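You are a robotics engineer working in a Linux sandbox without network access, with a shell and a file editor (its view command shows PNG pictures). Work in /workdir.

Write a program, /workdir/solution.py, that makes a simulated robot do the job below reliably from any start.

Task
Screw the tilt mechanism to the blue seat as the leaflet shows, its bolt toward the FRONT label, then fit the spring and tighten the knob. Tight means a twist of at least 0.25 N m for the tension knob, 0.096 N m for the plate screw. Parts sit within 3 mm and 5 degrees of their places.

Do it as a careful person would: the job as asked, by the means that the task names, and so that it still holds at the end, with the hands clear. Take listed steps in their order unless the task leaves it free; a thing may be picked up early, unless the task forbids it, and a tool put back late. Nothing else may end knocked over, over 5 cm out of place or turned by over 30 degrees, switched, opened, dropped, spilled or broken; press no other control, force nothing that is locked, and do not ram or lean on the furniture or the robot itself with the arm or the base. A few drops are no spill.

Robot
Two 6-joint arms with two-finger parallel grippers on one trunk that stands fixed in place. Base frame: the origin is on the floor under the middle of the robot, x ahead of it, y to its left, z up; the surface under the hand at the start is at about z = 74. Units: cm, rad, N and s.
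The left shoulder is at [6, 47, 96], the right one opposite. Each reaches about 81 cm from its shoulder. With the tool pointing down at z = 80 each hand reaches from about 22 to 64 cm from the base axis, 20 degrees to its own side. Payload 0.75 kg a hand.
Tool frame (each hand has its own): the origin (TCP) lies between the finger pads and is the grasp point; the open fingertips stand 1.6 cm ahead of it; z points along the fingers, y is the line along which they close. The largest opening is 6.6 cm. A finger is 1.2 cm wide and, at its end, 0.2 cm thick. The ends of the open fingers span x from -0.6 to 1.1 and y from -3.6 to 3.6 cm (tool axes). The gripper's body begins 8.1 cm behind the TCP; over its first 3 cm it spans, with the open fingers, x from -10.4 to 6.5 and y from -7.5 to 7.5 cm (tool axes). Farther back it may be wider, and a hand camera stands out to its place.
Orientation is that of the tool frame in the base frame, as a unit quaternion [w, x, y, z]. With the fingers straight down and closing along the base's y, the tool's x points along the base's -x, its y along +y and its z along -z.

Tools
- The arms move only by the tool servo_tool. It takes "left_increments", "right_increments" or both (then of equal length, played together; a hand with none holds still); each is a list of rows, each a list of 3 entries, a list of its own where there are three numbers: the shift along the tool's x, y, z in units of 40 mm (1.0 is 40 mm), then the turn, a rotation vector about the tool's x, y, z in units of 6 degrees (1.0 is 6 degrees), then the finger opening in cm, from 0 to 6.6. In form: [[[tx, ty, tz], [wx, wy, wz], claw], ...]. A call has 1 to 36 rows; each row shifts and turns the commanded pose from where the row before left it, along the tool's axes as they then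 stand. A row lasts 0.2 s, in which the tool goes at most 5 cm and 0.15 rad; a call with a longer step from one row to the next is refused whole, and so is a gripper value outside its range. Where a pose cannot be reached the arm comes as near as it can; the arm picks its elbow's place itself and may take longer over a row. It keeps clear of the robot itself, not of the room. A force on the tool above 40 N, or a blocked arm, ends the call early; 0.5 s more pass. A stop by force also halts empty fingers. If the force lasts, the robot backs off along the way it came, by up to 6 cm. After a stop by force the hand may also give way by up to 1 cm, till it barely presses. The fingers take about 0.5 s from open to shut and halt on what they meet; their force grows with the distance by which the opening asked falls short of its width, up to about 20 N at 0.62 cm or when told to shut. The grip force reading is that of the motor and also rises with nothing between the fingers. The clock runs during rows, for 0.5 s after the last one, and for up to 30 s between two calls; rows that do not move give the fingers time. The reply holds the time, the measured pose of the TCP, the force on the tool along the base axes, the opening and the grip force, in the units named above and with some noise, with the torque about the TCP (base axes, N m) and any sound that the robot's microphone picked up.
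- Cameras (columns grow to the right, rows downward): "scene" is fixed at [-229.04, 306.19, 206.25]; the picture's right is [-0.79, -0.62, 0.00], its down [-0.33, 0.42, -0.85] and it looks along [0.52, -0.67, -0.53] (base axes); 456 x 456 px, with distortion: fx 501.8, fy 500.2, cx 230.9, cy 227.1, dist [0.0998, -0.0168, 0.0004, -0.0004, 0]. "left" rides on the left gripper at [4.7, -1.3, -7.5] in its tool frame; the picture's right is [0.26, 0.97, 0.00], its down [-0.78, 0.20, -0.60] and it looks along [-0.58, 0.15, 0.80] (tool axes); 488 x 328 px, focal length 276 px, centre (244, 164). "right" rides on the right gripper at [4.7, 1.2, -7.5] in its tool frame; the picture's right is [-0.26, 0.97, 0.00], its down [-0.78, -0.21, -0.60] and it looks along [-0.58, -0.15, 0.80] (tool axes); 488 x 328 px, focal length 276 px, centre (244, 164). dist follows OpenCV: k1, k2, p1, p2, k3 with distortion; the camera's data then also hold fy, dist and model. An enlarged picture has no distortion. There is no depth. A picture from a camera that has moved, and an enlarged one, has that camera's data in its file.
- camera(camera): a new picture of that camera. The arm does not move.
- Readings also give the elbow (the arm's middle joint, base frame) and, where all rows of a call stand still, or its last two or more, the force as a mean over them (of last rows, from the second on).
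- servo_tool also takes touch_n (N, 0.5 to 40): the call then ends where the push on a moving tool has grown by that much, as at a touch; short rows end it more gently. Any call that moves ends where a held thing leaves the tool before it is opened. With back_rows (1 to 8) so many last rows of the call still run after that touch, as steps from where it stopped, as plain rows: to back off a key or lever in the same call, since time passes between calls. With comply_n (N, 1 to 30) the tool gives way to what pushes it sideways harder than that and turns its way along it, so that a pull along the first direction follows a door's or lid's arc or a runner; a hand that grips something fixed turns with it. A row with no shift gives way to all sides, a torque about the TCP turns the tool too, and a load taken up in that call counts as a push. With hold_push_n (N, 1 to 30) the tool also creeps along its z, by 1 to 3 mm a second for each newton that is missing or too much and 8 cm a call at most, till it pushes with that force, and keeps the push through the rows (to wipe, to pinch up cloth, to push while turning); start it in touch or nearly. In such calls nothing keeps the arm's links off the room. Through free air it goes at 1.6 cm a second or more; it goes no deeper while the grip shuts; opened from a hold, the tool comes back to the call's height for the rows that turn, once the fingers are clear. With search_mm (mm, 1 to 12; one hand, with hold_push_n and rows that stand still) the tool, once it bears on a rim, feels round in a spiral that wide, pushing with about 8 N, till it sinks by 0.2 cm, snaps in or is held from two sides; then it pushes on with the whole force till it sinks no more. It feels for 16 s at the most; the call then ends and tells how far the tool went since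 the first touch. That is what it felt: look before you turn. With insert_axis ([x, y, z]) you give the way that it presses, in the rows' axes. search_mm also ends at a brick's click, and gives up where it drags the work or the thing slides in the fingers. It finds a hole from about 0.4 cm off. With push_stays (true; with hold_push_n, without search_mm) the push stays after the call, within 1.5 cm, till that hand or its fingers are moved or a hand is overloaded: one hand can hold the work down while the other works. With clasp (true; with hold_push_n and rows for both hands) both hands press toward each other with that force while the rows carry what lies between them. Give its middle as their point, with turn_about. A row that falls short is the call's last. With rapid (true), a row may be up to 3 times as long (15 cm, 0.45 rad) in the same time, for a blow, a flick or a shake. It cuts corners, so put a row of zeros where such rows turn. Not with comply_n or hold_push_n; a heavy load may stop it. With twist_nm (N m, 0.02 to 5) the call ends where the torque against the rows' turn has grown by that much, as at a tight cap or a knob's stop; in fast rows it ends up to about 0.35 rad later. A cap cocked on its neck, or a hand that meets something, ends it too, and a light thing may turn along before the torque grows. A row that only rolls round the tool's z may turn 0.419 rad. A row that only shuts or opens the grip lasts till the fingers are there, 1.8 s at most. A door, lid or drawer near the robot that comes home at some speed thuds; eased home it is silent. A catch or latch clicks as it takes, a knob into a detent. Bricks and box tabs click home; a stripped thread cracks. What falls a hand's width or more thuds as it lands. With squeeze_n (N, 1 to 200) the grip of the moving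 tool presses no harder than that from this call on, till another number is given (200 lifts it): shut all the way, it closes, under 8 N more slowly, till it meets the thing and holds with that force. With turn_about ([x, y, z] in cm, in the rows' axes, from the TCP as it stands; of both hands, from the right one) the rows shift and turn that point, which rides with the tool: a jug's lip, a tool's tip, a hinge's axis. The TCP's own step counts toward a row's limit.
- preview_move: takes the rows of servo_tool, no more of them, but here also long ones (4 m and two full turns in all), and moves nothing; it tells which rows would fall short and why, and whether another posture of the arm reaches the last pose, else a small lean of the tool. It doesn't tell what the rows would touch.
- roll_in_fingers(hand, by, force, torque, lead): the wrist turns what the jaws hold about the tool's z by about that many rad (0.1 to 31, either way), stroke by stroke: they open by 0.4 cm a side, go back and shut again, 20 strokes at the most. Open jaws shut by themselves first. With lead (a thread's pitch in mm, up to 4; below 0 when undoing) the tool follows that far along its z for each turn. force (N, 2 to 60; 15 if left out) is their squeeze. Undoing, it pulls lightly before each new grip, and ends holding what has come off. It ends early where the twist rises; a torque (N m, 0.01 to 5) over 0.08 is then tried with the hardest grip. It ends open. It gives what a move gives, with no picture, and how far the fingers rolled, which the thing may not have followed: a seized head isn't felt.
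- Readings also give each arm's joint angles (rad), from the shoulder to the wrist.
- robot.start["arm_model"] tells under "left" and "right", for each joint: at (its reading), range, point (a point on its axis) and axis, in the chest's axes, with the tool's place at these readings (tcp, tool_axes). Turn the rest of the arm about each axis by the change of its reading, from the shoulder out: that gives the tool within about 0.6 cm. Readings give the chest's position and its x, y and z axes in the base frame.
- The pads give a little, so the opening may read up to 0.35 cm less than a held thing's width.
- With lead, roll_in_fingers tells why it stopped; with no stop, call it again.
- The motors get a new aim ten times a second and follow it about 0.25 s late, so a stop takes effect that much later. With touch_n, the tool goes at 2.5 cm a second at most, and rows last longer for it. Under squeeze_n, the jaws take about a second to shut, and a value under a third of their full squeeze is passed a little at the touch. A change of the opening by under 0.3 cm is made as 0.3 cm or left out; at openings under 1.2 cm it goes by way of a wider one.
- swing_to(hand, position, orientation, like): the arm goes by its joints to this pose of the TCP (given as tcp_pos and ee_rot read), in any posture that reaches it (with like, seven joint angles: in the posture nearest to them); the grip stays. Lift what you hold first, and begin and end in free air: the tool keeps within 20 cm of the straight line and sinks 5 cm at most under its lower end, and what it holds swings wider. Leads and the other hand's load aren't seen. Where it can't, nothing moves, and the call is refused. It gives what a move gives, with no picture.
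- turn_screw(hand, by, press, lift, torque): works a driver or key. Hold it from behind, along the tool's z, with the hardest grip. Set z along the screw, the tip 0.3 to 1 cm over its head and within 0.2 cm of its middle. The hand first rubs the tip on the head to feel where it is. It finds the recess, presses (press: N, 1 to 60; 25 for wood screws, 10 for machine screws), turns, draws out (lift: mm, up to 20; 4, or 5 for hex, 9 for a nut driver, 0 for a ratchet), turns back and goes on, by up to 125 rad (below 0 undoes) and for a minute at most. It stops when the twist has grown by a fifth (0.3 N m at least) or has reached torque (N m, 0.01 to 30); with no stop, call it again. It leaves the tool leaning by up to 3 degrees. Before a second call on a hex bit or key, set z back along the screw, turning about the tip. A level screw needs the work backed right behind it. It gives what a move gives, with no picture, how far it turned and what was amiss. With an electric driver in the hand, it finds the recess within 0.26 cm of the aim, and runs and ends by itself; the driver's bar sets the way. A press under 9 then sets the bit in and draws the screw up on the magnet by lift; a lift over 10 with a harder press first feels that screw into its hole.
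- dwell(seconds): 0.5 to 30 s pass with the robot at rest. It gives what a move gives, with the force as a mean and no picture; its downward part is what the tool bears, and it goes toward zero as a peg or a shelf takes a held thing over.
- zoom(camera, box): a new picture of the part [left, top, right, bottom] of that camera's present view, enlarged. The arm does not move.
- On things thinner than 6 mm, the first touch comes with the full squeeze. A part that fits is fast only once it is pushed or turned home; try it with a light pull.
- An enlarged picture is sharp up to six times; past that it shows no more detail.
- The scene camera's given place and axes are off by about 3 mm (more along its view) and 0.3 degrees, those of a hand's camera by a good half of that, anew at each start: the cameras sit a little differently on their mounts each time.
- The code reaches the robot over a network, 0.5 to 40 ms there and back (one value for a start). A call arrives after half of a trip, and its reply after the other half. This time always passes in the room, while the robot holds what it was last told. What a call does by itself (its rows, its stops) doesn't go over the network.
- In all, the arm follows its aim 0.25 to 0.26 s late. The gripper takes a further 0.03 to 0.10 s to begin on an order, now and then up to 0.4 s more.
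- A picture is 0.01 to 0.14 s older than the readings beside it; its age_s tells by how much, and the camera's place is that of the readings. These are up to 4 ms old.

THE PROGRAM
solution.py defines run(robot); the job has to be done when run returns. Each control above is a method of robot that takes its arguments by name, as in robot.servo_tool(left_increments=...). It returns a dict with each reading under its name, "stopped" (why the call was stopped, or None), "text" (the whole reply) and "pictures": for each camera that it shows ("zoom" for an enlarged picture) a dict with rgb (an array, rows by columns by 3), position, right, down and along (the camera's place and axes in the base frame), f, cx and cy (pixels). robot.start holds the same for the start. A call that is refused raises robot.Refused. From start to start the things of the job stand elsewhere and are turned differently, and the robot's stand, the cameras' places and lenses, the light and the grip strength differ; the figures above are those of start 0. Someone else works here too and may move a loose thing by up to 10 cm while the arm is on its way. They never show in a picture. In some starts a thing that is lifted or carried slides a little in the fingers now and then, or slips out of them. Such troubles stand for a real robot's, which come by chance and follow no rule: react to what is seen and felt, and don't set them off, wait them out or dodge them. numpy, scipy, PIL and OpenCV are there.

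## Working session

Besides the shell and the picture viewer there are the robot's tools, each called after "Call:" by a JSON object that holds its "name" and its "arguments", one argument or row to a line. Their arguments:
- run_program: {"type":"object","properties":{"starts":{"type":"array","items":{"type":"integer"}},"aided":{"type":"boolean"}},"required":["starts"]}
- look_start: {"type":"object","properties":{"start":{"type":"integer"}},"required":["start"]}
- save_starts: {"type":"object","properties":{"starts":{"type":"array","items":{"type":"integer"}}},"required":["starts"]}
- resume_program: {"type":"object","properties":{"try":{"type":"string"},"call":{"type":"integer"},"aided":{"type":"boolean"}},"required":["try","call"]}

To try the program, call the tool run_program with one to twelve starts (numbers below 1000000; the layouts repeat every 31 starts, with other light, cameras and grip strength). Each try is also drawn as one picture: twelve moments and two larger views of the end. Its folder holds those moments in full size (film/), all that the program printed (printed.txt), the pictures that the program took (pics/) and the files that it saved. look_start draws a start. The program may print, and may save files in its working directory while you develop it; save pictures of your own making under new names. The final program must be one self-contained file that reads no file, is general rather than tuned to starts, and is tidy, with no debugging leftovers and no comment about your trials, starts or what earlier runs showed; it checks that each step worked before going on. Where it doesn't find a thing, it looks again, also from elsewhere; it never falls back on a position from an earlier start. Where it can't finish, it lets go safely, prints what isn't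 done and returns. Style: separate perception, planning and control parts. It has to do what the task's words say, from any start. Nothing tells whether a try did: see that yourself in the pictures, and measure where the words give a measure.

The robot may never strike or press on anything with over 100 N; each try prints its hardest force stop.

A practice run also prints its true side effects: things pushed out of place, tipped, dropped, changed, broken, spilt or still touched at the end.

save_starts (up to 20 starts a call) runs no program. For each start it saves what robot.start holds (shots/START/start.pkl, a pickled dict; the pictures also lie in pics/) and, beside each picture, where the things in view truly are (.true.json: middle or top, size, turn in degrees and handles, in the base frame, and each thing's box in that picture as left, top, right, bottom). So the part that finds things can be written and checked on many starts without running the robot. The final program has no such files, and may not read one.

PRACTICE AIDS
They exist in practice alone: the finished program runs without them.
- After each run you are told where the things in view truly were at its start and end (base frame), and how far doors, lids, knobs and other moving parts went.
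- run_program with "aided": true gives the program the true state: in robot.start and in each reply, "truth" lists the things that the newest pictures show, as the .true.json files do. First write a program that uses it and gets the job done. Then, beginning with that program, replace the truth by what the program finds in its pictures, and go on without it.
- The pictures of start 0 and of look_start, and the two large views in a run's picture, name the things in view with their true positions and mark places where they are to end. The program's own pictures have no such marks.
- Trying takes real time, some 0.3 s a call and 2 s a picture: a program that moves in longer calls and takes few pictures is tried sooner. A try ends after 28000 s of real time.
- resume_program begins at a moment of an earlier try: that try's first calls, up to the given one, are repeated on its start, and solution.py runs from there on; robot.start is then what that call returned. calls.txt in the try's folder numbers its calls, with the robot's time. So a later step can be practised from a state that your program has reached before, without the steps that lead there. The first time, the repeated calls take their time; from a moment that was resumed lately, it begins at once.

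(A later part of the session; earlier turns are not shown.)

```bash
cd /workdir && cat src/60_task.py src/61_salvage.py
```

```text
# ======================================================================================
# The job
# ======================================================================================

class Bench:
    """The two hands, what is known of the things, and the ways to look at them."""

    MIDDLE = np.array([50.0, 2.0, Seat.TOP])
    UNSEEN = ("unseen on the left", "unseen on the right")

    def __init__(self, robot):
        self.link = Link(robot)
        self.obstacles = {
            "table": [Box([12, -300, 0], [300, 300, TABLE])],
            "wall": [Box([-50, -300, 0], [300, -61, 300])],
            "seat": [Box([18, -25, TABLE], [85, 30, Seat.TOP])],
            "leaflet": [Box([62, -40, TABLE], [300, 40, 103])],
            "unseen on the left": [Box([25, 18, TABLE], [90, 62, 86])],
            "unseen on the right": [Box([15, -52, TABLE], [90, -12, 80]), Box([40, -52, TABLE], [90, -20, 98])]}
        self.left, self.right = (Hand(self.link, name, self.obstacles) for name in ("left", "right"))
        self.left.planner.other, self.right.planner.other = self.right, self.left
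        self.starts = {hand: hand.q for hand in (self.right, self.left)}
        self.seat = None
        self.places = {}
        self.heads = [None] * 4
        self.lost = None   # where the thing that is being fitted was last, if it is to be looked for

    def other(self, hand):
        return hand.planner.other

    def nearer(self, point):
        return min((self.right, self.left), key=lambda hand: norm(point - hand.arm.shoulder) - 12 * hand.arm.side)

    def after_drop(self):
        """Notes where a hand has lost its load, and takes that hand up."""
        hand = max((self.left, self.right), key=lambda hand: len(hand.body.load))
        self.lost = hand.pose.p
        hand.release(hand.gap)
        hand.rise(1.0, 4.0)

    def ground(self, point):
        """The point below or above another on which a small thing would come to lie."""
        level = TABLE
        boxes = [box for name in ("seat", ScrewBlock.NAME, ToolBlock.NAME) for box in self.obstacles.get(name, [])[:1]]
        for box in boxes + self.obstacles.get(Mechanism.NAME, [])[1:2]:
            if box.distance(np.r_[point[:2], box.centre[2]]) < 0:
                level = max(level, box.centre[2] + box.half[2])
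        if Mechanism.NAME in self.obstacles:
            rim = self.places[Mechanism](Mechanism.RIM.points)
            if cv2.pointPolygonTest(np.float32(rim[:, :2]), (float(point[0]), float(point[1])), False) > 0:
                level = max(level, rim[0, 2])
        return np.r_[point[:2], level]

    def stand_down(self):
        """Lowers what the hands still hold onto whatever is below, lets go, and takes both hands clear."""
        for hand in (self.left, self.right):
            if len(hand.body.load):
                centres, radii = hand.pose(hand.body.load[:, :3]), hand.body.load[:, 3]
                height = min(centre[2] - radius - self.ground(centre)[2] for centre, radius in zip(centres, radii))
                with contextlib.suppress(Failure):
                    hand.slide(hand.pose.shifted(-max(height, 0.0) * UP), 0.8)
                self.lost = hand.pose.p
            with contextlib.suppress(Failure):
                if hand.opening < Hand.OPEN:
                    hand.withdraw()
        for hand in (self.left, self.right, self.left):
            with contextlib.suppress(Failure):
                self.park(hand)

    def finish(self):
        """Ends with the hands empty, and back where they began."""
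        self.stand_down()
        for hand, q in self.starts.items():
            with contextlib.suppress(Failure):
                hand.visit(q)

    def park(self, hand):
        """Takes an empty hand out of the other one's way."""
        q = hand.arm.solve(Pose(hand.arm.shoulder + [26, -hand.arm.side * 2, 16], DOWN), np.zeros(6))
        if hand.planner.distance(q, hand.q) > 2:
            hand.travel(q)

    def make_room(self, hand, goal):
        """Parks the other hand if it is near this one's way."""
        way, other = np.linspace(hand.q, goal, 8), self.other(hand)
        if Planner.gaps(*hand.body.spheres(way), *other.body.spheres(other.q)).min() < 10:
            self.park(other)

    def watch(self, hand, points, distance, slant, times=1, views=4, ignore=()):
        """Goes from vantage to vantage until each point has been shown so many times; yields at each."""
        points, ignore = points.reshape(-1, 3), self.UNSEEN + tuple(ignore)
        if hand.opening < Hand.OPEN and not len(hand.body.load):
            hand.grip(Hand.OPEN)
        postures = [q for k in hand.planner.random.integers(len(points), size=6) for q in hand.planner.vantages(
            (points[k] + points.mean(0)) / 2, distance, slant, 10)]
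        shown = np.array([hand.planner.in_sight(q, points, ignore) for q in postures]).reshape(-1, len(points))
        wanted, eyes = np.full(len(points), times), []
        for _ in range(views):
            gains = (shown * (wanted > 0)).mean(1) / max((wanted > 0).mean(), 0.2)
            for i, q in enumerate(postures):
                sight = unit(hand.arm.camera(q).p - points.mean(0))
                likeness = max((max(0.0, 1 - norm(sight - eye) / 0.6) for eye in eyes), default=0.0)
                gains[i] *= (1 - 0.7 * likeness) / (1 + hand.planner.distance(q, hand.q) / 500)
            if not postures or gains.max() < 0.1:
                return
            best = int(gains.argmax())
            if hand.visit(postures[best]):
                eyes.append(unit(hand.arm.camera(hand.q).p - points.mean(0)))
                wanted -= shown[best]
                yield
            shown[best] = False

    # ---- loose things

    def note(self, kind, pose):
        self.places[kind] = pose
        self.obstacles[kind.NAME] = [Box(low, high, pose) for low, high in kind.BOXES]

    def survey(self, hand, centre, half, ignore=()):
        """Pictures that together show a square of the table or the seat."""
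        region = centre + grid(np.linspace(-1, 1, 9), np.linspace(-1, 1, 9)) * np.r_[np.ones(2) * half, 0] + UP
        return [hand.picture() for _ in self.watch(hand, region, (30, 44), (0, deg(40)), 2, 7, ignore)]

    def find(self, hand, kind, centres, half):
        """Looks for a thing within half of one of some centres, from ever new places."""
        for attempt in range(3):
            views = self.survey(hand, centres[0], half + 3 * attempt, [kind.NAME])
            for centre in centres if views else ():
                pose = locate(views, kind, centre, half + 6 + 3 * attempt)
                if pose is not None:
                    old = self.places.get(kind, pose).yaw
                    yaw = old + wrap(pose.yaw - old, kind.PERIOD) if kind.PERIOD else 0.0
                    return self.note(kind, Pose(pose.p, rot_z(yaw)))
        raise Failure(f"the {kind.NAME} was not found")

    def inspect(self, hand, spot, finder, ignore=(), views=2):
        """Shows a finder enlarged pictures of a spot from nearly above, from new places until it finds something."""
        points, looked = spot + grid([-1, 1], [-1, 1], 0.3), 0
        for distance, slant in (((14, 24), 25), ((18, 32), 35), ((20, 40), 50)):
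            for _ in self.watch(hand, points, distance, (0, deg(slant)), views, views - looked, ignore):
                found, looked = finder(hand.picture(spot, 3.5)), looked + 1
                if found is not None:
                    return found
            if looked == views:
                return None
        if not looked:
            raise Failure(f"the {hand.name} hand gets no view of {spot.round(1)}")
        return None

    def survey_tools(self):
        """Finds the things that lie to the right of the seat."""
        centre = np.array([self.seat.p[0] + 1, -29.0, TABLE])
        self.park(self.left)
        views, kinds = [], [ToolBlock, ScrewBlock, Spring, Knob]
        for attempt in range(4):
            views += self.survey(self.right, centre, np.array([24, 14]) + 3 * attempt)
            for kind in kinds:
                pose = None if kind in self.places else locate(views, kind, centre, 27 + 3 * attempt)
                if pose is not None:
                    self.note(kind, pose)
            if all(kind in self.places for kind in kinds):
                self.obstacles[Driver.NAME] = [Box(*ToolBlock.TOOLS, self.places[ToolBlock])]
                del self.obstacles["unseen on the right"]
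                return
        raise Failure("not found: " + ", ".join(kind.NAME for kind in kinds if kind not in self.places))

    def check(self, kind, views, half=1.5):
        """Finds a thing at about its noted place. Gives how far it has shifted, or None if it is not there."""
        old = self.places[kind]
        pose = locate(views, kind, old.p, half, old.yaw, 0.25)
        if pose is None:
            return None
        self.note(kind, pose)
        return norm(pose.p - old.p)

    def look_again(self, hand, kind):
        """Finds a round thing anew: at its noted place from nearly above, else round about. Gives how far it has shifted."""
        old = self.places[kind].p
        for _ in range(3):
            top = self.places[kind].p + kind.HEIGHT * UP
            views = [hand.picture() for _ in self.watch(
                hand, top + grid([-2, 2], [-2, 2], 0.3), (17, 26), (0, deg(25)), 2, 2, [kind.NAME])]
            if views and self.check(kind, views) is not None:
                return norm(self.places[kind].p - old)
            self.find(hand, kind, [old], 12)
        raise Failure(f"the {kind.NAME} is not seen well")

    # ---- the seat, and the arms' errors

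    def set_seat(self, pose):
        self.seat = pose
        self.obstacles["seat"] = [Box(low, high, pose, Seat.CORNER) for low, high in Seat.BOXES]
        self.obstacles["leaflet"] = [Box([pose.p[0] + behind, pose.p[1] - 38, TABLE], [300, pose.p[1] + 38, top])
                                     for behind, top in ((20, 79), (23, 86), (26, 102))]

    def spot_seat(self, hand):
        """Finds the seat's inserts anywhere before the robot."""
        region = self.MIDDLE + grid(np.linspace(-17, 17, 7), np.linspace(-14, 14, 7))
        for _ in self.watch(hand, region, (34, 46), (0, deg(45)), times=6, views=8, ignore=("leaflet",)):
            seat = seat_from_nuts(find_nuts(hand.picture(), self.MIDDLE, 34))
            if seat is not None:
                return seat
        raise Failure("the seat's inserts were not found")

    def calibrate(self):
        """Looks at the seat's inserts from many postures, to learn the seat's place and both arms' errors."""
        self.park(self.right)
        for _ in range(3):
            self.set_seat(self.spot_seat(self.left))
            calibration = Calibration([self.left.arm, self.right.arm])
            for hand in (self.left, self.right):
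                self.park(self.other(hand))
                holes = self.seat(Seat.HOLES)
                postures = hand.planner.vantages(self.seat.p, (24, 40), (0, deg(62)), 50, margin=4.5)
                for hole in holes:
                    postures += hand.planner.vantages(hole, (14, 22), (0, deg(62)), 8, margin=4.5)
                for q in hand.planner.in_order(hand.q, calibration.telling(hand.arm, postures, holes, 12)):
                    if hand.visit(q):
                        view = hand.picture()
                        if calibration.add(view, self.seat, find_nuts(view, self.seat.p, 18)):
                            self.seat, errors = calibration.solve(self.seat)
            views = [view for view, _, _ in calibration.sightings]
            side = label_side(views, self.seat)
            if side and min(sum(view.arm is arm for view in views) for arm in calibration.arms) >= 8 \
                    and np.percentile(errors, 90) < 1.2:
                self.set_seat(self.seat @ Pose(R=rot_z(0 if side > 0 else math.pi)))
                return errors
        raise Failure("the pictures of the seat do not agree")


class Salvage:
    """Finds round things that have fallen, and lays them out so that a hand can stand them up."""

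    def __init__(self, bench):
        self.bench = bench
        self.views = []   # the pictures of the spot that was examined last

    def levels(self, point, half):
        """The point on each level of the ground round about it."""
        spread = np.linspace(-half, half, 5)
        levels = {round(self.bench.ground(point + offset)[2], 2) for offset in grid(spread, spread).reshape(-1, 3)}
        return [np.r_[point[:2], level] for level in sorted(levels)]

    def examine(self, hand, kind, spot):
        """Looks closely at a point of the ground from several sides; gives the thing's pose if it lies there."""
        middle = spot + 0.3 * kind.SIZE * UP
        points = middle + grid([-0.5, 0.5], [-0.5, 0.5]) * kind.SIZE
        self.views, distance = [], np.array([17, 27]) + max(0.0, 1.5 * kind.SIZE - 9)
        for slant in np.radians([(8, 32), (30, 55)]):
            if len(self.views) < 2:
                self.views += [hand.picture(middle, 2.6 * kind.SIZE)
                               for _ in self.bench.watch(hand, points, distance, slant, 3, 4, [kind.NAME])]
        score, pose = fit_fallen(self.views, kind, self.levels(spot, 1.0)) if len(self.views) > 1 else (0.0, None)
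        dbg('examine', kind.NAME, spot, round(score, 2), pose and (pose.p, pose.R[:, 2]))
        if score < kind.LOOK.sure:
            return None
        z, radius = np.transpose(kind.PROFILE)
        self.bench.obstacles[kind.NAME] = [Box((-max(radius), -max(radius), min(z)), (max(radius), max(radius), max(z)), pose)]
        return pose

    def find(self, kind, spot, known=()):
        """Searches ever wider squares round a spot, the likeliest places first; known are those of like things."""
        bench, known, span = self.bench, list(known), 9 + kind.SIZE
        hand, spots = bench.nearer(spot), []
        bench.park(bench.other(hand))
        bench.obstacles[kind.NAME] = [bench.obstacles[name][0].raised(kind.SIZE - 1.5) for name in ("table", "seat")]

        def examined(least, count):
            for score, place in sorted(spots, key=lambda found: -found[0]):
                if count and score > least and all(norm((place - other)[:2]) > 0.6 * kind.SIZE for other in known):
                    dbg('likely', round(score, 2), place)
                    known.append(place)
                    count, pose = count - 1, self.examine(hand, kind, place)
                    if pose is not None:
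                        return pose
            return None

        for half in (5, 12, 20, 28):
            count = math.ceil(half / (0.35 * span))
            spread = (np.arange(count) - (count - 1) / 2) * 2 * half / count
            tiles = np.array([self.bench.ground(spot + offset) + 0.5 * UP for offset in grid(spread, spread).reshape(-1, 3)])
            looks = np.zeros(len(tiles), int)
            for _ in bench.watch(hand, tiles, (22, 32), (0, deg(35)), 3, 2 * count + 1, [kind.NAME]):
                for k in np.flatnonzero(hand.planner.in_sight(hand.q, tiles, [kind.NAME]) & (looks < 3)):
                    looks[k] += 1
                    spots += [(score - norm((place - spot)[:2]) / 150, place)
                              for score, place in self.likely(hand.picture(tiles[k], 0.7 * span + 2 * kind.SIZE), kind, tiles[k], 0.6 * span)]
                if pose := examined(0.52, 2):
                    return pose
            if pose := examined(0.0, 4):
                return pose
        raise Failure(f"the {kind.NAME} that fell was not found")

    def likely(self, view, kind, centre, half):
        """The points of the ground at which a picture shows something like the thing, with their scores."""
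        spots, levels = [], self.levels(centre, half)
        for level in (b for a, b in zip([np.zeros(3)] + levels, levels) if b[2] > a[2] + 0.5):
            for score, pose in spot_fallen(view, kind, level, half):
                spot = np.r_[pose(middle_of(kind))[:2], level[2]]
                if any(abs(other[2] - level[2]) < 0.5 for other in self.levels(spot, 0.8)):
                    spots.append((score, spot))
        return spots

    def pinches(self, hand, kind, place):
        """Any ways to get the fingers round a fallen thing, the best first: those that close across it."""
        found, (length, width) = [], (np.ptp(kind.PROFILE, axis=0)[0], 2 * np.max(kind.PROFILE, axis=0)[1])
        for azimuth, lean, roll in itertools.product(range(0, 360, 30), (8, 30, 45, 57), (0, 180)):
            R = leaning(math.atan2(place.R[1, 2], place.R[0, 2]) + deg(azimuth), deg(lean), deg(roll))
            askew = abs(R[:, 1] @ place.R[:, 2])
            if length * askew + width * (1 - askew) < Hand.OPEN or askew < 0.6:
                opening = min(Hand.OPEN, kind.OPENING + 0.5 * kind.SIZE * askew)
                pose = kind.grasp(place, R) if askew < 0.1 else Pose(place(middle_of(kind)) - 1.2 * R[:, 2], R)
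                found += [grip._replace(cost=grip.cost + 3 * askew)
                          for grip in hand.planner.reaches(kind, place, pose, opening, kind.NEAR + 2.5, True)]
        return sorted(found, key=lambda grip: grip.cost)

    def free_spots(self, kind, place):
        """Points of the ground with room round them: close to a place, else on the seat or to the left of it."""
        bench, point = self.bench, place(middle_of(kind))
        own = np.r_[point[:2], min(bench.ground(point)[2], TABLE if point[2] < Seat.TOP else math.inf)]
        spots = [own] + [own + min(2.2 * kind.SIZE, 13) * rot_z(deg(angle))[:, 0] for angle in (0, 45, -45, 90, -90, 135, -135)]
        spots += [*bench.seat(Seat.FREE), np.array([42.0, bench.seat.p[1] + 32, TABLE])]
        boxes = bench.right.planner.boxes([kind.NAME])
        return [spot for spot in spots if len(self.levels(spot, 0.6 * kind.SIZE)) == 1
                and abs(bench.ground(spot)[2] - spot[2]) < 0.1 and min(box.distance(spot + 2.5 * UP) for box in boxes) > 2.1]

    def lay_out(self, kind, place, usable):
        """Moves a fallen thing to a free spot where it lies so that usable holds for its pose; gives that spot."""
        bench, spheres = self.bench, np.array(kind.SPHERES)
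        takes = sorted(((hand, grip) for hand in (bench.right, bench.left) for grip in self.pinches(hand, kind, place)),
                       key=lambda take: take[1].cost)
        tilts = min(math.acos(max(-1.0, place.R[2, 2])), deg(110)), deg(max(kind.TILTS[:2]))
        for spot, turn in itertools.product(self.free_spots(kind, place), (180, 140, 220, 90, 270, 0)):
            target, lying = (Pose(spot, rot_z(bench.nearer(spot).arm.bearing(spot) + deg(turn))) @ resting(kind.PROFILE, tilt)
                             for tilt in tilts)
            if any((box.distance(target(spheres[:, :3])) < spheres[:, 3] - 1.0).any() for box in bench.right.planner.boxes([kind.NAME])):
                continue
            options = []
            for hand, take in takes:
                if len(options) < 4:
                    held = place.inverse() @ take.pose
                    spin = math.atan2(-target.R[2, 1], -target.R[2, 0]) - math.atan2(held.R[1, 2], held.R[0, 2])
                    options += [(take.cost + put.cost + hand.planner.distance(take.before, put.before) / 150, hand, take, put)
                                for put in hand.planner.reaches(kind, target, target @ Pose(R=rot_z(spin)) @ held,
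                                                                take.opening, kind.NEAR + 2.5, False)]
            if options and usable(lying):
                _, hand, take, put = min(options, key=lambda option: option[0])
                dbg('lay out', hand.name, spot, turn, take.cost, take.pose.R[:, 2], put.pose.R[:, 2])
                bench.make_room(hand, take.before)
                held = hand.pick_up(kind, place, take)
                return place(middle_of(kind)) if held is None else self.set_down(hand, kind, held, target, put)
        raise Failure(f"the {kind.NAME} that fell is out of reach")

    def set_down(self, hand, kind, held, place, grip):
        """Puts the held thing down at a place and lets go; gives where its middle is then."""
        goal = Pose(place.p - grip.pose.R @ held.p, grip.pose.R)
        self.bench.make_room(hand, grip.before)
        hand.travel(grip.before)
        hand.step(goal.shifted(1.0 * UP))
        hand.approach(goal.shifted(0.7 * UP), tries=2)
        hand.advance(goal)
        hand.let_go(kind)
        return place(middle_of(kind))
```

```bash
cd /workdir && cat src/63_screws.py src/65_bolt.py src/70_main.py
```

```text
class ScrewStep:
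    """Stands a screw in each hole. Those beyond the right hand's reach pass through a hole that both hands reach."""

    def __init__(self, bench):
        self.bench = bench
        self.salvage = Salvage(bench)
        self.stock = [0, 1, 2, 3]
        self.heads = bench.heads
        self.puts = {}
        self.drift = np.zeros((4, 3))   # by how much each hole was last seen off its noted place

    def head_at(self, k):
        return np.r_[(self.bench.seat(Seat.HOLES[k]) + self.drift[k])[:2], Screw.STANDING]

    def standing(self, hand, k):
        """Where the head of the screw in a hole shows; None if there is none."""
        head = self.head_at(k)
        return self.bench.inspect(hand, head, lambda view: find_head(view, Screw.ON_PLATE, head, 0.5, 0.58), views=3)

    def in_block(self, slot):
        """Where the head of the screw in a slot of the block shows; None if there is none."""
        bench = self.bench
        spot = bench.places[ScrewBlock](ScrewBlock.HEADS[slot])
        return bench.inspect(bench.right, spot, lambda view: find_head(view, Screw.ON_WOOD, spot, 0.8, 0.7), [ScrewBlock.NAME])

    def fetch(self, k):
        """Takes a screw from the block to a hole; the block is looked for anew if none shows."""
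        bench = self.bench
        for _ in range(3):
            for slot in self.stock:
                head = self.in_block(slot)
                if head is not None:
                    self.stock.remove(slot)
                    if not self.bring(Pose(head), self.plan(Pose(head), [bench.right], [k])):
                        self.stock.append(slot)
                    return
            bench.find(bench.right, ScrewBlock, [bench.places[ScrewBlock].p], 12)
        self.stock, bench.lost = self.stock[1:], bench.places[ScrewBlock].p

    def plan(self, place, hands, holes):
        """The best way to take a screw from a place to one of some holes: hand, hole, and the grips there and here."""
        options = []
        for hand in hands:
            takes = hand.planner.grips(Screw, place, 3.5, head_on=place.R[2, 2] < 0.99)
            for k in holes:
                pair = hand.planner.pair(takes, self.puts[hand, k])
                if pair is not None:
                    options.append((pair[0].cost + pair[1].cost + 0.5 * holes.index(k), hand, k, *pair))
        return min(options, key=lambda option: option[0])[1:] if options else None

    def target(self, hand, k):
        """Where a screw's tip is to go: between the insert and the plate's hole, as that now shows to the hand."""
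        nut, hole = self.bench.seat(Seat.HOLES[k]), self.bench.places[Mechanism](Seat.HOLES[k])
        view = hand.picture(hole + self.drift[k], 3.5)
        seen = find_hole(view, hole + self.drift[k], 0.6)
        dbg('   target', k, seen if seen is None else (seen - hole, nut - hole, find_hole_and_nut(view, seen, 0.1)[1] - seen), unit(view.pose.p - hole)[2].round(2))
        if seen is not None:
            self.drift[k] = seen - hole
        return nut + 0.3 * (hole - nut) + self.drift[k]

    def sink(self, hand, tip, goal, height):
        """Lowers the tip from a height over the plate toward its goal; gives how far it stays above that."""
        hand.approach(goal.shifted((Mechanism.PLATE + height) * UP), tip, within=0.05, tries=4)
        for depth in (0.2, 0.62):
            if hand.advance(goal.shifted(-depth * UP), tip) > 0.25:
                break
        return (hand.pose(tip) - goal(tip))[2]

    def put(self, hand, held, grip, k):
        """Lowers the held screw into a hole, feeling round about if it stops short. Tells if it went in."""
        bench, tip, stops = self.bench, held(Screw.TIP), []
        bench.make_room(hand, grip.before)
        hand.travel(grip.before)
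        target = self.target(hand, k)
        for radius, angle in [(0.0, 0)] + [(r, a + 200 * r) for r in (0.17, 0.33) for a in range(0, 360, 60)]:
            goal = Pose(target + rot_z(deg(angle))[:, 0] * radius - grip.pose.R @ tip, grip.pose.R)
            height = max([0.4] + [stop for stop, _ in stops])
            stops.append((self.sink(hand, tip, goal, height), goal))
            dbg('   sink', k, radius, angle, hand.pose(tip) - goal(tip))
            lowest, best = min(stops, key=lambda stop: stop[0])
            deep = max(-0.37, max(stop for stop, _ in stops) - 0.65)
            if lowest < deep and best is not goal:
                hand.rise(0.4, 0.9)
                lowest = self.sink(hand, tip, best, height)
            if lowest < deep:
                return True
            hand.rise(0.4, 0.9)
        hand.rise(2.5)
        return False

    def bring(self, place, plan):
        """Takes a screw to a hole; tells if it came away. If it ends elsewhere, that spot is noted."""
        if plan is None:
            raise Failure("a screw is out of reach")
        bench, (hand, k, take, put) = self.bench, plan
        dbg('bring', hand.name, k, take.pose.R[:, 2], put.pose.R[:, 2])
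        bench.make_room(hand, take.before)
        held = hand.pick_up(Screw, place, take)
        if held is None:
            return False
        if self.put(hand, held, put, k):
            hand.let_go(Screw)
            self.heads[k] = self.standing(hand, k)
            bench.lost = self.head_at(k) if self.heads[k] is None else None
            dbg('stands', k, self.heads[k])
        else:
            bench.lost = self.put_aside(hand, held, put)
        return True

    def put_aside(self, hand, held, grip):
        """Stands the held screw on a free spot of the seat, to be taken anew."""
        places = [Pose(spot - Screw.TIP) for spot in self.bench.seat(Seat.FREE)]
        options = [(place, other) for place in places for other in hand.planner.grips(Screw, place, 3.5, styles=[grip.style])]
        if not options:
            raise Failure("a screw does not go into its hole")
        return self.salvage.set_down(hand, Screw, held, *min(options, key=lambda option: option[1].cost))

    def retrieve(self, free):
        """Looks for the lost screw: in the holes close by, else wherever it lies. From there it is taken to a free hole."""
        bench, spot = self.bench, self.bench.lost
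        slots = bench.places[ScrewBlock](ScrewBlock.HEADS)
        for k in (k for k in free if norm((self.head_at(k) - spot)[:2]) < 3):
            self.heads[k] = self.standing(bench.nearer(spot), k)
            if self.heads[k] is not None:
                bench.lost = None
                return
        for slot in (slot for slot in range(4) if slot not in self.stock and norm((slots[slot] - spot)[:2]) < 6):
            if self.in_block(slot) is not None:
                self.stock, bench.lost = self.stock + [slot], None
                return
        known = [*slots[self.stock], *(head for head in self.heads if head is not None), bench.places[Mechanism](Mechanism.BOLT)]
        place, hands = self.salvage.find(Screw, spot, known), (bench.left, bench.right)
        bench.lost, plan = place.p, self.plan(place, hands, free)
        if plan is None:
            bench.lost = self.salvage.lay_out(Screw, place, lambda other: self.plan(other, hands, free))
        else:
            self.bring(place, plan)

    def run(self):
        bench = self.bench
        left, right = bench.left, bench.right
        if all(head is not None for head in self.heads):
            return
        self.puts = {(hand, k): hand.planner.grips(Screw, Pose(self.head_at(k)), 3.5) for hand in (left, right) for k in range(4)}
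        costs = {key: min((grip.cost for grip in grips), default=99) for key, grips in self.puts.items()}
        station = min(range(4), key=lambda k: costs[left, k] + costs[right, k])
        remote = [k for k in range(4) if k != station and costs[right, k] > costs[left, k] + 1.5]
        order = remote + [k for k in range(4) if k not in remote and k != station] + [station]
        dbg(np.round(list(costs.values()), 1), station, order)
        for _ in range(24):
            free = [k for k in order if self.heads[k] is None]
            if not free:
                return
            try:
                if bench.lost is not None:
                    self.retrieve(free)
                elif free[0] in remote and station not in free:
                    place, bench.lost, self.heads[station] = Pose(self.heads[station]), self.heads[station], None
                    bench.park(right)
                    self.bring(place, self.plan(place, [left], free[:1]))
                    bench.park(left)
                else:
                    self.fetch(station if free[0] in remote else free[0])
            except Dropped:
                bench.after_drop()
                dbg('TROUBLE', bench.lost)
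        raise Failure("not all screws could be set in")


class BoltStep:
    """Puts the spring and the knob on the bolt, and tightens the knob."""

    TWISTS = (0.42, 0.35)   # N m: what ends a stroke, and the next one that confirms it
    TURNS = 7

    def __init__(self, bench):
        self.bench = bench
        self.salvage = Salvage(bench)
        self.bolt = None

    def find_bolt(self):
        bench = self.bench
        for half in (0.6, 1.2, 0.8):
            spot = bench.places[Mechanism](Mechanism.BOLT)
            self.bolt = bench.inspect(bench.right, spot, lambda view: find_bolt(view, spot, half), views=4)
            if self.bolt is not None:
                return
            if half > 1:
                bench.find(bench.left, Mechanism, [bench.places[Mechanism].p], 10)
                bench.park(bench.left)
        raise Failure("the bolt is not seen")

    def on_bolt(self, z):
        return np.r_[self.bolt[:2], z]

    def plan(self, kind, place):
        """The best way to take a thing from a place to the bolt: hand, the place as gripped, and the grips there and here."""
        ends, options = [place], []
        if kind is Spring and place.R[2, 2] < 0.5:
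            ends.append(place @ Pose(kind.HEIGHT * UP, rot_x(math.pi)))
        for hand in (self.bench.right, self.bench.left):
            planner = hand.planner
            puts = planner.grips(kind, Pose(self.on_bolt(kind.SEATED)), self.bolt[2] + 2 - kind.SEATED, ignore=[Spring.NAME])
            for end in ends:
                pair = planner.pair(planner.grips(kind, end, 7.5, head_on=True), puts)
                if pair is not None:
                    options.append((pair[0].cost + pair[1].cost - hand.arm.side, hand, end, *pair))
        return min(options, key=lambda option: option[0])[1:] if options else None

    def plan_standing(self, kind):
        """Finds a standing thing anew, and checks from just before the grip that it is still there; gives the plan."""
        bench = self.bench
        for attempt in range(6):
            shift = bench.look_again(bench.nearer(bench.places[kind].p), kind)
            plan = self.plan(kind, bench.places[kind])
            if plan is None:
                raise Failure(f"no grip carries the {kind.NAME} to the bolt")
            hand, place, take, _ = plan
            bench.make_room(hand, take.before)
            hand.grip(kind.OPENING)
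            hand.travel(take.before)
            if stands_at(hand.picture(), kind, place) or (attempt and shift < 0.5):
                return plan
        raise Failure(f"the {kind.NAME} is not seen to stay at its place")

    def put(self, hand, kind, foot, grip):
        """Lowers the held thing over the bolt till it rests, trying round about if it stops short."""
        R = grip.pose.R
        self.bench.make_room(hand, grip.before)
        hand.travel(grip.before)
        for radius, angle in [(0.0, 0)] + [(r, a + 50 * r) for r in (0.6, 1.1) for a in range(0, 360, 60)]:
            def at(z):
                return Pose(self.on_bolt(z) + radius * rot_z(deg(angle))[:, 0] - R @ foot, R)

            hand.approach(at(self.bolt[2] + 1.2), foot, within=0.05, tries=4)
            for z in np.arange(self.bolt[2] + 0.3, kind.SEATED - 1.0, -0.6):
                hand.step(at(z))
                if hand.pose(foot)[2] - z > 0.8:
                    break
            dbg('   lowered', hand.pose(foot) - self.on_bolt(kind.SEATED))
            if hand.pose(foot)[2] < kind.SEATED + 1.3:
                return hand.let_go(kind)
            hand.slide(at(self.bolt[2] + 1.5), 0.6)
        raise Failure(f"the {kind.NAME} does not go over the bolt")

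    def pictures(self, kind, z):
        """Pictures from several sides of the top of a thing whose foot is at a level on the bolt."""
        hand, top = self.bench.right, self.on_bolt(z + kind.HEIGHT)
        return [hand.picture(top, 9.0) for _ in self.bench.watch(
            hand, top + grid([-2, 2], [-2, 2], 0.3), (17, 28), (deg(10), deg(40)), 3, 3, [kind.NAME, Mechanism.NAME])]

    def seated(self, kind):
        """Whether a thing is seen to rest on the bolt."""
        views, spot = self.pictures(kind, kind.SEATED), self.on_bolt(kind.SEATED)
        return (find_spring_on_bolt if kind is Spring else find_knob_on_bolt)(views, spot) is not None

    def fit(self, kind):
        """Brings a thing onto the bolt, from where it stands or from wherever it falls on the way."""
        bench = self.bench
        if self.bolt is None:
            self.find_bolt()
        for _ in range(10):
            try:
                if bench.lost is None:
                    plan = self.plan_standing(kind)
                elif norm((bench.lost - self.bolt)[:2]) < 4 and self.seated(kind):
                    bench.lost = None
                    return bench.note(kind, Pose(self.on_bolt(kind.SEATED)))
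                else:
                    place = self.salvage.find(kind, bench.lost, [bench.places[Knob if kind is Spring else Spring].p])
                    bench.lost, plan = place.p, self.plan(kind, place)
                    if plan is None:
                        bench.lost = self.salvage.lay_out(kind, place, lambda other: self.plan(kind, other))
                        continue
                hand, place, take, put = plan
                bench.make_room(hand, take.before)
                held = hand.pick_up(kind, place, take)
                if held is None:
                    bench.lost = place.p
                else:
                    self.put(hand, kind, held.p, put)
                    bench.lost = self.bolt
            except Dropped:
                bench.after_drop()
                dbg('TROUBLE', bench.lost)
        raise Failure(f"the {kind.NAME} could not be put on the bolt")

    def plan_strokes(self):
        """The hand that turns the knob, and its postures for a stroke: whole sixths of a turn where they fit."""
        point = self.on_bolt(Knob.SEATED + Knob.GRIP - Knob.TRAVEL / 2)
        hand, stroke = max(((hand, hand.planner.stroke(point, [Spring.NAME, Knob.NAME, "other arm"]))
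                            for hand in (self.bench.right, self.bench.left)), key=lambda plan: (len(plan[1]) - 1) // 12)
        if len(stroke) < 6:
            raise Failure("no hand can turn the knob")
        spare = (len(stroke) - 1) % 12 if len(stroke) > 12 else 0
        return hand, stroke[spare // 2:][:len(stroke) - spare]

    def wind(self):
        """Turns the knob, stroke by stroke, until two strokes in a row end by the twist. Tells if they did."""
        hand, stroke = self.plan_strokes()
        dbg('stroke', hand.name, len(stroke), stroke[0], stroke[-1], hand.arm.tool(stroke[0]).R[:, 2])
        begin = hand.arm.tool(stroke[0])
        forth = [hand.arm.solve(hand.arm.tool(q).shifted(-0.15 * UP * k / len(stroke)), q, 0.0) for k, q in enumerate(stroke)]
        self.bench.park(self.bench.other(hand))
        hand.grip(Hand.OPEN)
        hand.travel(hand.planner.line(stroke[0], begin.shifted(5 * UP))[-1])
        hand.approach(begin.shifted(4.5 * UP), tries=3)
        hand.slide(begin, 0.8)
        steps = stops = 0
        while stops < 2 and steps * 5 < 360 * self.TURNS:
            if not Knob.WIDTHS[0] < hand.grip(0.0) < Knob.WIDTHS[1]:
                break
            try:
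                hand.follow(forth, deg(2.6), twist_nm=self.TWISTS[stops])
                stops = 0
            except (Tight, Dropped) as end:
                stops += isinstance(end, Tight)
            reached = int(hand.planner.distance(np.array(stroke), hand.q).argmin())
            steps += max(reached, 3)
            dbg('turned', steps * 5, stops, hand.link.reading[hand.name + '_torque'], hand.link.reading[hand.name + '_force'], hand.gap)
            hand.relax()
            hand.grip(Hand.OPEN)
            if stops < 2 and reached:
                hand.follow(stroke[reached::-1])
        hand.slide(hand.pose.shifted(5 * UP))
        return stops == 2

    def knob_level(self):
        """How high the knob's foot is on the bolt, whose place is noted anew."""
        for z in Knob.SEATED - Knob.TRAVEL * np.array([1.0, 0.3, 1.0]):
            foot = find_knob_on_bolt(self.pictures(Knob, z), self.on_bolt(z))
            if foot is not None:
                self.bolt = np.r_[foot[:2], self.bolt[2]]
                return foot[2]
        raise Failure("the knob is not seen on the bolt")

    def tighten(self):
        for _ in range(3):
            stopped = self.wind()
            if self.knob_level() < Knob.SEATED - 0.4 and stopped:
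                return
        raise Failure("the knob is not tight")


def attempt(bench, name, *actions):
    """Does a step's actions; after trouble it lets go and begins them anew, twice at the most. Tells if they got done."""
    for _ in range(3):
        try:
            for action in actions:
                action()
            print("Done:", name)
            return True
        except Exception as trouble:   # whatever it is, the hands must end empty and clear
            print(f"Trouble ({name}): {trouble}")
            dbg(traceback.format_exc())
            bench.stand_down()
    return False


def run(robot):
    bench = Bench(robot)
    bolt = BoltStep(bench)
    steps = [("find the seat", bench.calibrate),
             ("put the mechanism on the seat", MechanismStep(bench).run),
             ("find the small parts and the tools", bench.survey_tools),
             ("screw the mechanism down", ScrewStep(bench).run, DriverStep(bench).run),
             ("fit the spring", lambda: bolt.fit(Spring)),
             ("put the knob on", lambda: bolt.fit(Knob)),
             ("tighten the knob", bolt.tighten)]
    while steps and attempt(bench, *steps[0]):
        steps.pop(0)
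    bench.finish()
    if steps:
        print("Not done:", "; ".join(name for name, *_ in steps))
```

```bash
cd /workdir && cat src/64_driver.py
```

```text
class DriverStep:
    """Drives the screws home with the electric driver, and puts that back."""

    LOW, APART = 14.3, 4.2   # how high the driver is gripped, and how far apart two hands grip it
    REACH = 72.0             # how far from its shoulder a hand drives screws
    EMPTY = 2.0              # a bit that sinks so far has met no screw

    def __init__(self, bench):
        self.bench = bench
        self.salvage = Salvage(bench)
        self.hand = None
        self.grip = self.home = None
        self.driven = [False] * 4
        self.reversed = False

    def stands(self):
        """Whether the driver is seen in either hole of the tool block; its place is noted then."""
        bench = self.bench
        block = bench.places[ToolBlock]
        ends = [block, block @ Pose(R=rot_z(math.pi))]
        tops = np.array([end(ToolBlock.HOLE + Driver.LENGTH * UP) for end in ends])
        bench.obstacles[Driver.NAME] = [Box(*ToolBlock.TOOLS, block)]
        views = [bench.right.picture() for _ in bench.watch(bench.right, tops, (14, 24), (0, deg(50)), 2, 3, [Driver.NAME])]
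        for end in ends if views else ():
            pose = locate(views, Driver, end(ToolBlock.HOLE), 2.0)
            dbg('driver', pose and (pose.p - end(ToolBlock.HOLE), wrap(pose.yaw - end.yaw, math.pi / 2)))
            if pose is not None:
                bench.note(ToolBlock, end)
                bench.note(Driver, Pose(pose.p, rot_z(end.yaw + wrap(pose.yaw - end.yaw, math.pi / 2))))
                bench.lost = None
                return True
        return False

    def plan_take(self):
        """The grip, the driver's pose that it turns it to, and the posture before it."""
        hand, place, options = self.bench.right, self.bench.places[Driver], []
        for face, twist in itertools.product(range(4), (0, 7, -7, 14, -14)):
            grip, turned = Driver.grip(self.LOW, face), place @ Pose(R=rot_z(deg(twist)))
            goal = turned @ grip
            for strain, q, before in hand.planner.stands(goal, goal.R[:, 2], 6.0, [Driver.NAME]):
                lift = hand.planner.line(q, goal.shifted(8.5 * UP))
                if lift is not None:
                    options.append((max(strain, hand.planner.strain(lift[-1])) + abs(twist) / 14, grip, turned, before))
        if not options:
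            raise Failure("no grip reaches the electric screwdriver")
        return min(options, key=lambda option: option[0])[1:]

    def grasp(self, hand, place, grip, before):
        """Grips the driver where it stands or is held out; tells if the fingers have it."""
        goal = place @ grip
        way = goal.R[:, 2]
        hand.grip(Hand.OPEN)
        hand.travel(before)
        hand.slide(goal.shifted(-1.2 * way))
        hand.approach(goal, way=way, within=0.08, tries=3)
        held = abs(hand.grip(0.0) - Driver.WIDTH) < 0.2
        dbg('gap', hand.gap, hand.q, hand.pose.p - goal.p)
        if not held:
            hand.planner.shun(hand.q)
            hand.withdraw()
        return held

    def note_hold(self, hand, pose):
        self.hand, self.grip = hand, pose.inverse() @ hand.pose
        hand.hold(Driver.SPHERES, pose, Driver.WEIGHT, pivots=True)

    @property
    def pose(self):
        return self.hand.pose @ self.grip.inverse()

    def look(self):
        """Sees how the driver now sits in the hand; gives the enlarged picture of its bit."""
        hand = self.hand
        pose = find_held_driver(hand.picture(), self.pose)
        if pose is None and abs(hand.gap - Driver.WIDTH) > 0.5:
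            raise Dropped("the electric screwdriver is no longer in the hand")
        pose = pose or self.pose
        view = hand.picture(pose.p, 4.5)
        pose = find_bit(view, pose)
        dbg('look', (self.pose.inverse() @ pose).p, np.degrees(log_rot((self.pose.inverse() @ pose).R)))
        self.note_hold(hand, pose)
        return view

    def take_standing(self):
        bench, hand = self.bench, self.bench.right
        grip, place, before = self.plan_take()
        bench.make_room(hand, before)
        if self.grasp(hand, place, grip, before):
            self.home = self.home or bench.places[ToolBlock].inverse() @ bench.places[Driver]
            del bench.obstacles[Driver.NAME]
            self.note_hold(hand, place)
            for height in np.linspace(0.5, 9.0, 8):
                hand.move(hand.posture((place @ self.grip).shifted(height * UP), swivel=True))
            dbg('lifted', self.pose.p - place.p, self.pose.R[:, 2], hand.q, hand.body.overloaded(hand.q))

    def plan_retrieval(self, place):
        """For the lying driver: a hand, its pose, the posture before that and the grip once it has shut; or None."""
        options, heights = [], (17.2,) if self.reversed else (self.LOW, 16.0, 18.5)
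        for hand, face, height, roll in itertools.product(
                (self.bench.right, self.bench.left), range(4), heights, (0, 15, -15, 30, -30)):
            grip = Driver.grip(height, face)
            for take in hand.planner.reaches(Driver, place, place @ Pose(R=rot_z(deg(roll))) @ grip, Hand.OPEN, 6.0, True):
                options.append((take.cost + abs(roll) / 15 + (height - self.LOW) / 4, hand, take.pose, take.before, grip))
        return min(options, key=lambda option: option[0])[1:] if options else None

    def take_fallen(self):
        """Picks the fallen driver up; if it lies badly for that, it is only laid out anew."""
        bench = self.bench
        place = self.salvage.find(Driver, bench.lost)
        bench.lost, place = place(middle_of(Driver)), orient_driver(self.salvage.views, place)
        if place is None:
            return
        self.reversed |= bool(place.R[2, 1] > 0.7)   # it has landed on the bar's red end
        plan = self.plan_retrieval(place)
        if plan is None:
            bench.lost = self.salvage.lay_out(Driver, place, self.plan_retrieval)
            return
        hand, pose, before, grip = plan
        dbg('retrieve', hand.name, place(16.6 * UP), place.R[:, 2], place.R[:, 1], pose.R[:, 2], grip.p)
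        bench.make_room(hand, before)
        if self.grasp(hand, Pose(), pose, before):
            del bench.obstacles[Driver.NAME]
            bench.lost = None
            self.note_hold(hand, hand.pose @ grip.inverse())
            hand.rise(0.5, 1.5, 3.0, 6.0)
            self.look()

    def take(self):
        """Takes the driver from its hole, or from wherever it has fallen."""
        bench = self.bench
        for _ in range(5):
            block = bench.places[ToolBlock].p
            if (bench.lost is None or norm((bench.lost - block)[:2]) < 10) and self.stands():
                self.take_standing()
            elif bench.lost is None:
                bench.find(bench.right, ToolBlock, [block], 12)
            else:
                self.take_fallen()
            if self.hand is not None:
                return
        raise Failure("the electric screwdriver could not be gripped")

    def stand(self, hand, grip, point, yaws=None):
        """The best way to hold the driver upright on a point: (strain, the driver's pose, the posture over it), or None."""
        if yaws is None:
            heading = hand.arm.bearing(point) - math.atan2(grip.R[1, 2], grip.R[0, 2])
            yaws = [heading + side * deg(turn) for turn in (8, 16, 26, 40, 60, 85) for side in (-1, 1)]
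        options = []
        for place in (Pose(point, rot_z(yaw)) for yaw in yaws):
            for strain, q, over in hand.planner.stands(place @ grip, -UP, 3.0, ["other arm"]):
                options.append((strain + hand.planner.distance(over, hand.q) / 150, strain, place, over))
        return min(options, key=lambda option: option[0])[1:] if options else None

    def hover(self, place, height):
        """Brings the tip true to a height over a place."""
        hand, goal = self.hand, (place @ self.grip).shifted(height * UP)
        if hand.pose.p[2] > goal.p[2] + 1:
            hand.step(goal.shifted(0.3 * UP))
        hand.approach(goal, hand.pivot, tries=5)

    def press(self, place):
        """Sets the bit on a head and follows it down. Gives how far it sank, and whether the clutch clicked."""
        hand, link = self.hand, self.bench.link
        clicks, depths = link.clicks, []
        hand.advance((place @ self.grip).shifted(-0.15 * UP))
        while link.clicks == clicks and (len(depths) < 7 or depths[-1] - depths[-5] > 0.06) and len(depths) < 40:
            depths.append(place.p[2] - self.pose.p[2])
            if depths[-1] > self.EMPTY:
                break
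            hand.advance((place @ self.grip).shifted(-(depths[-1] + 0.05) * UP), hand.pivot, min(2 * len(depths), 7))
            hand.rest()
            dbg('    press', self.pose.p - place.p, link.clicks - clicks)
        sunk = place.p[2] - self.pose.p[2]
        self.draw_out()
        return sunk, link.clicks > clicks

    def draw_out(self):
        """Lifts the bit from the head, after turning back within its play so that it does not bind."""
        hand, seated = self.hand, self.pose
        for twist in (3, 6, 0, 9):
            hand.relax()
            hand.move(hand.posture(seated @ Pose(R=rot_z(deg(twist))) @ self.grip))
            hand.rise(0.3, 0.7)
            dbg('    out', twist, self.pose.p - seated.p, self.pose.yaw - seated.yaw)
            if self.pose.p[2] > seated.p[2] + 0.4:
                return hand.rise(1.0, 3.2)
        raise Failure("the bit sticks in a screw")

    def drive(self, k):
        """Drives a screw home, feeling round about if the bit does not take it; tells if it did."""
        bench, hand = self.bench, self.hand
        plan = self.stand(hand, self.grip, bench.heads[k])
        dbg('drive', hand.name, k, plan and (plan[0], plan[2], hand.body.overloaded(plan[2])))
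        if plan is None:
            raise Failure("a screw is out of the driver's reach")
        bench.make_room(hand, plan[2])
        hand.travel(plan[2])
        for radius, angle in [(0.0, 0), (0.0, 0)] + [(0.13, a) for a in range(0, 360, 72)]:
            head = find_head(self.look(), Screw.ON_PLATE, bench.heads[k], 0.5, 0.45)
            place = Pose((bench.heads[k] if head is None else head) + radius * rot_z(deg(angle))[:, 0], rot_z(self.pose.yaw))
            self.hover(place, 0.35)
            dbg('hover', self.pose.p - place.p)
            sunk, clicked = self.press(place)
            if sunk > self.EMPTY or (clicked and sunk > 0.3):
                return sunk < self.EMPTY
        return False

    def plan_meeting(self, meeting):
        """Where to hold the driver out for the free hand to come to a pose on it: the posture, and the other's before it."""
        holder, seat, options = self.hand, self.bench.seat.p, []
        heading = holder.arm.side * math.pi / 2 - math.atan2(self.grip.R[1, 2], self.grip.R[0, 2])
        for back, turn in itertools.product((11, 15, 19), (0, -15, 15)):
            place = Pose([seat[0] - back, 0.0, Seat.TOP + 7], rot_z(heading + deg(turn)))
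            for holds, comes in itertools.product(*(
                    hand.planner.stands(pose, pose.R[:, 2], 7.0, ["other arm"], 2.0)
                    for hand, pose in ((holder, place @ self.grip), (self.bench.other(holder), place @ meeting)))):
                cost = holds[0] + comes[0] + holder.planner.distance(holds[1], holder.q) / 150 + abs(place.p[0] - 33) / 20
                options.append((cost, holds[1], comes[2]))
        if not options:
            raise Failure("no place is found where both hands reach the driver")
        return min(options, key=lambda option: option[0])[1:]

    def hold_out(self, meeting):
        """Holds the driver out to the free hand; gives that hand's posture before it comes to a pose on the driver."""
        out, before = self.plan_meeting(meeting)
        self.bench.park(self.bench.other(self.hand))
        self.hand.travel(out)
        self.look()
        dbg('held out', self.pose.p, self.pose.R[:, 2], out, before, meeting.p)
        return before

    @property
    def far_face(self):
        """The number of the driver's face that points away from the hand."""
        return (round(math.atan2(self.grip.R[1, 2], self.grip.R[0, 2]) / (math.pi / 2)) + 2) % 4

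    def hand_over(self):
        giver, taker = self.hand, self.bench.other(self.hand)
        for _ in range(3):
            self.look()
            grip = Driver.grip(self.grip.p[2] + (self.APART if self.grip.p[2] < 16.3 else -self.APART), self.far_face)
            before = self.hold_out(grip)
            if self.grasp(taker, self.pose, grip, before):
                self.note_hold(taker, self.pose)
                taker.relax()
                giver.withdraw()
                return self.bench.park(giver)
        raise Failure("the driver could not be handed over")

    def set_way(self):
        """Pushes the green end of the way bar in with the free hand's shut fingers."""
        if self.far_face != 3:
            self.hand_over()
        pusher, tip = self.bench.other(self.hand), np.array([0.0, 0.0, 1.6])
        meeting = Pose(Driver.BAR[0] + [0, 2.0, 0], Driver.grip(0.0, 3).R) @ Pose(-tip)
        before = self.hold_out(meeting)
        goal, way = self.pose @ meeting, -self.pose.R[:, 1]
        pusher.grip(0.0)
        pusher.travel(before)
        pusher.slide(goal.shifted(-1.0 * way))
        pusher.approach(goal, tip, way, tries=4)
        pusher.shove(tip, way, 1.1, 3.0)
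        pusher.withdraw()
        self.bench.park(pusher)
        self.reversed = False

    def put_back(self):
        """Stands the driver in its hole again, and looks whether it has stayed there."""
        bench = self.bench
        if self.hand is not bench.right:
            self.hand_over()
        hand = self.hand
        for _ in range(6):
            home = bench.places[ToolBlock] @ self.home
            mouth = np.r_[home.p[:2], ToolBlock.TOP]
            plan = self.stand(hand, self.grip, mouth + 1.0 * UP, home.yaw + np.radians([0, 7, -7, 14, -14]))
            if plan is None:
                raise Failure("the driver's hole is out of reach")
            bench.make_room(hand, plan[2])
            hand.travel(plan[2])
            self.look()
            mouth = find_mouth(hand.picture(mouth, 5.0), mouth, 1.5)
            if mouth is None:
                bench.find(bench.left, ToolBlock, [bench.places[ToolBlock].p], 12)
                continue
            place = Pose(mouth, rot_z(self.pose.yaw))
            self.hover(place, 0.5)
            self.look()
            if norm((self.pose.p - mouth)[:2]) < 0.2 and hand.advance((place @ self.grip).shifted(-0.9 * UP), hand.pivot) < 0.4:
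                hand.slide((place @ self.grip).shifted((home.p[2] - mouth[2]) * UP), 0.8)
                dbg('back', self.pose.p - home.p, self.pose.yaw - home.yaw)
                self.hand, bench.lost = None, home.p
                hand.withdraw()
                return self.stands()
            hand.rise(0.5, 1.5, 3.0)
        raise Failure("the electric screwdriver could not be put back")

    def drive_all(self):
        """Drives the screws, first those of the hand that has the driver. Gives one that did not go home, else None."""
        for hand in (self.hand, self.bench.other(self.hand)):
            for k in self.share(hand, [k for k in range(4) if not self.driven[k]]):
                if self.hand is not hand:
                    self.hand_over()
                self.driven[k] = self.drive(k)
                if not self.driven[k]:
                    return k
        return None

    def stands_proud(self, k):
        """Whether a screw's head is seen to stand above the plate."""
        spot = np.r_[self.bench.heads[k][:2], Screw.SEATED]
        hand = self.bench.nearer(spot)
        self.bench.park(self.bench.other(hand))
        views = [hand.picture(spot, 3.5) for _ in self.bench.watch(
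            hand, spot + grid([-1, 1], [-1, 1], 0.3), (15, 28), (deg(12), deg(40)), 3, 3)]
        level = find_head_level(views, spot) if len(views) > 1 else None
        return level is not None and level > Screw.SEATED + 0.35

    def run(self):
        bench, self.hand, loose = self.bench, None, None
        for _ in range(5):
            try:
                self.take()
                if self.reversed:
                    self.set_way()
                loose = self.drive_all()
                if self.put_back():
                    break
            except Dropped:
                bench.after_drop()
                self.hand = None
                dbg('TROUBLE', bench.lost)
            except Failure:
                if self.hand is not None:
                    self.put_back()
                raise
        else:
            raise Failure("the electric screwdriver does not stay in the hand or in its hole")
        if loose is not None:
            bench.lost, bench.heads[loose] = bench.heads[loose], None
            raise Failure("a screw could not be driven home")
        for k in (*self.share(bench.right, range(4)), *self.share(bench.left, range(4))):
            self.driven[k] = not self.stands_proud(k)
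        if not all(self.driven):
            raise Failure("a screw stands proud of the plate")

    def share(self, hand, screws):
        """Of some screws, those for a hand: all if the right one reaches them, else those nearer to its shoulder."""
        bench = self.bench
        far = {arm: [norm((head - arm.arm.shoulder)[:2]) for head in bench.heads] for arm in (bench.left, bench.right)}
        by_right = [max(far[bench.right]) < self.REACH or a < b for a, b in zip(far[bench.right], far[bench.left])]
        return sorted((k for k in screws if by_right[k] == (hand is bench.right)), key=far[hand].__getitem__)
```

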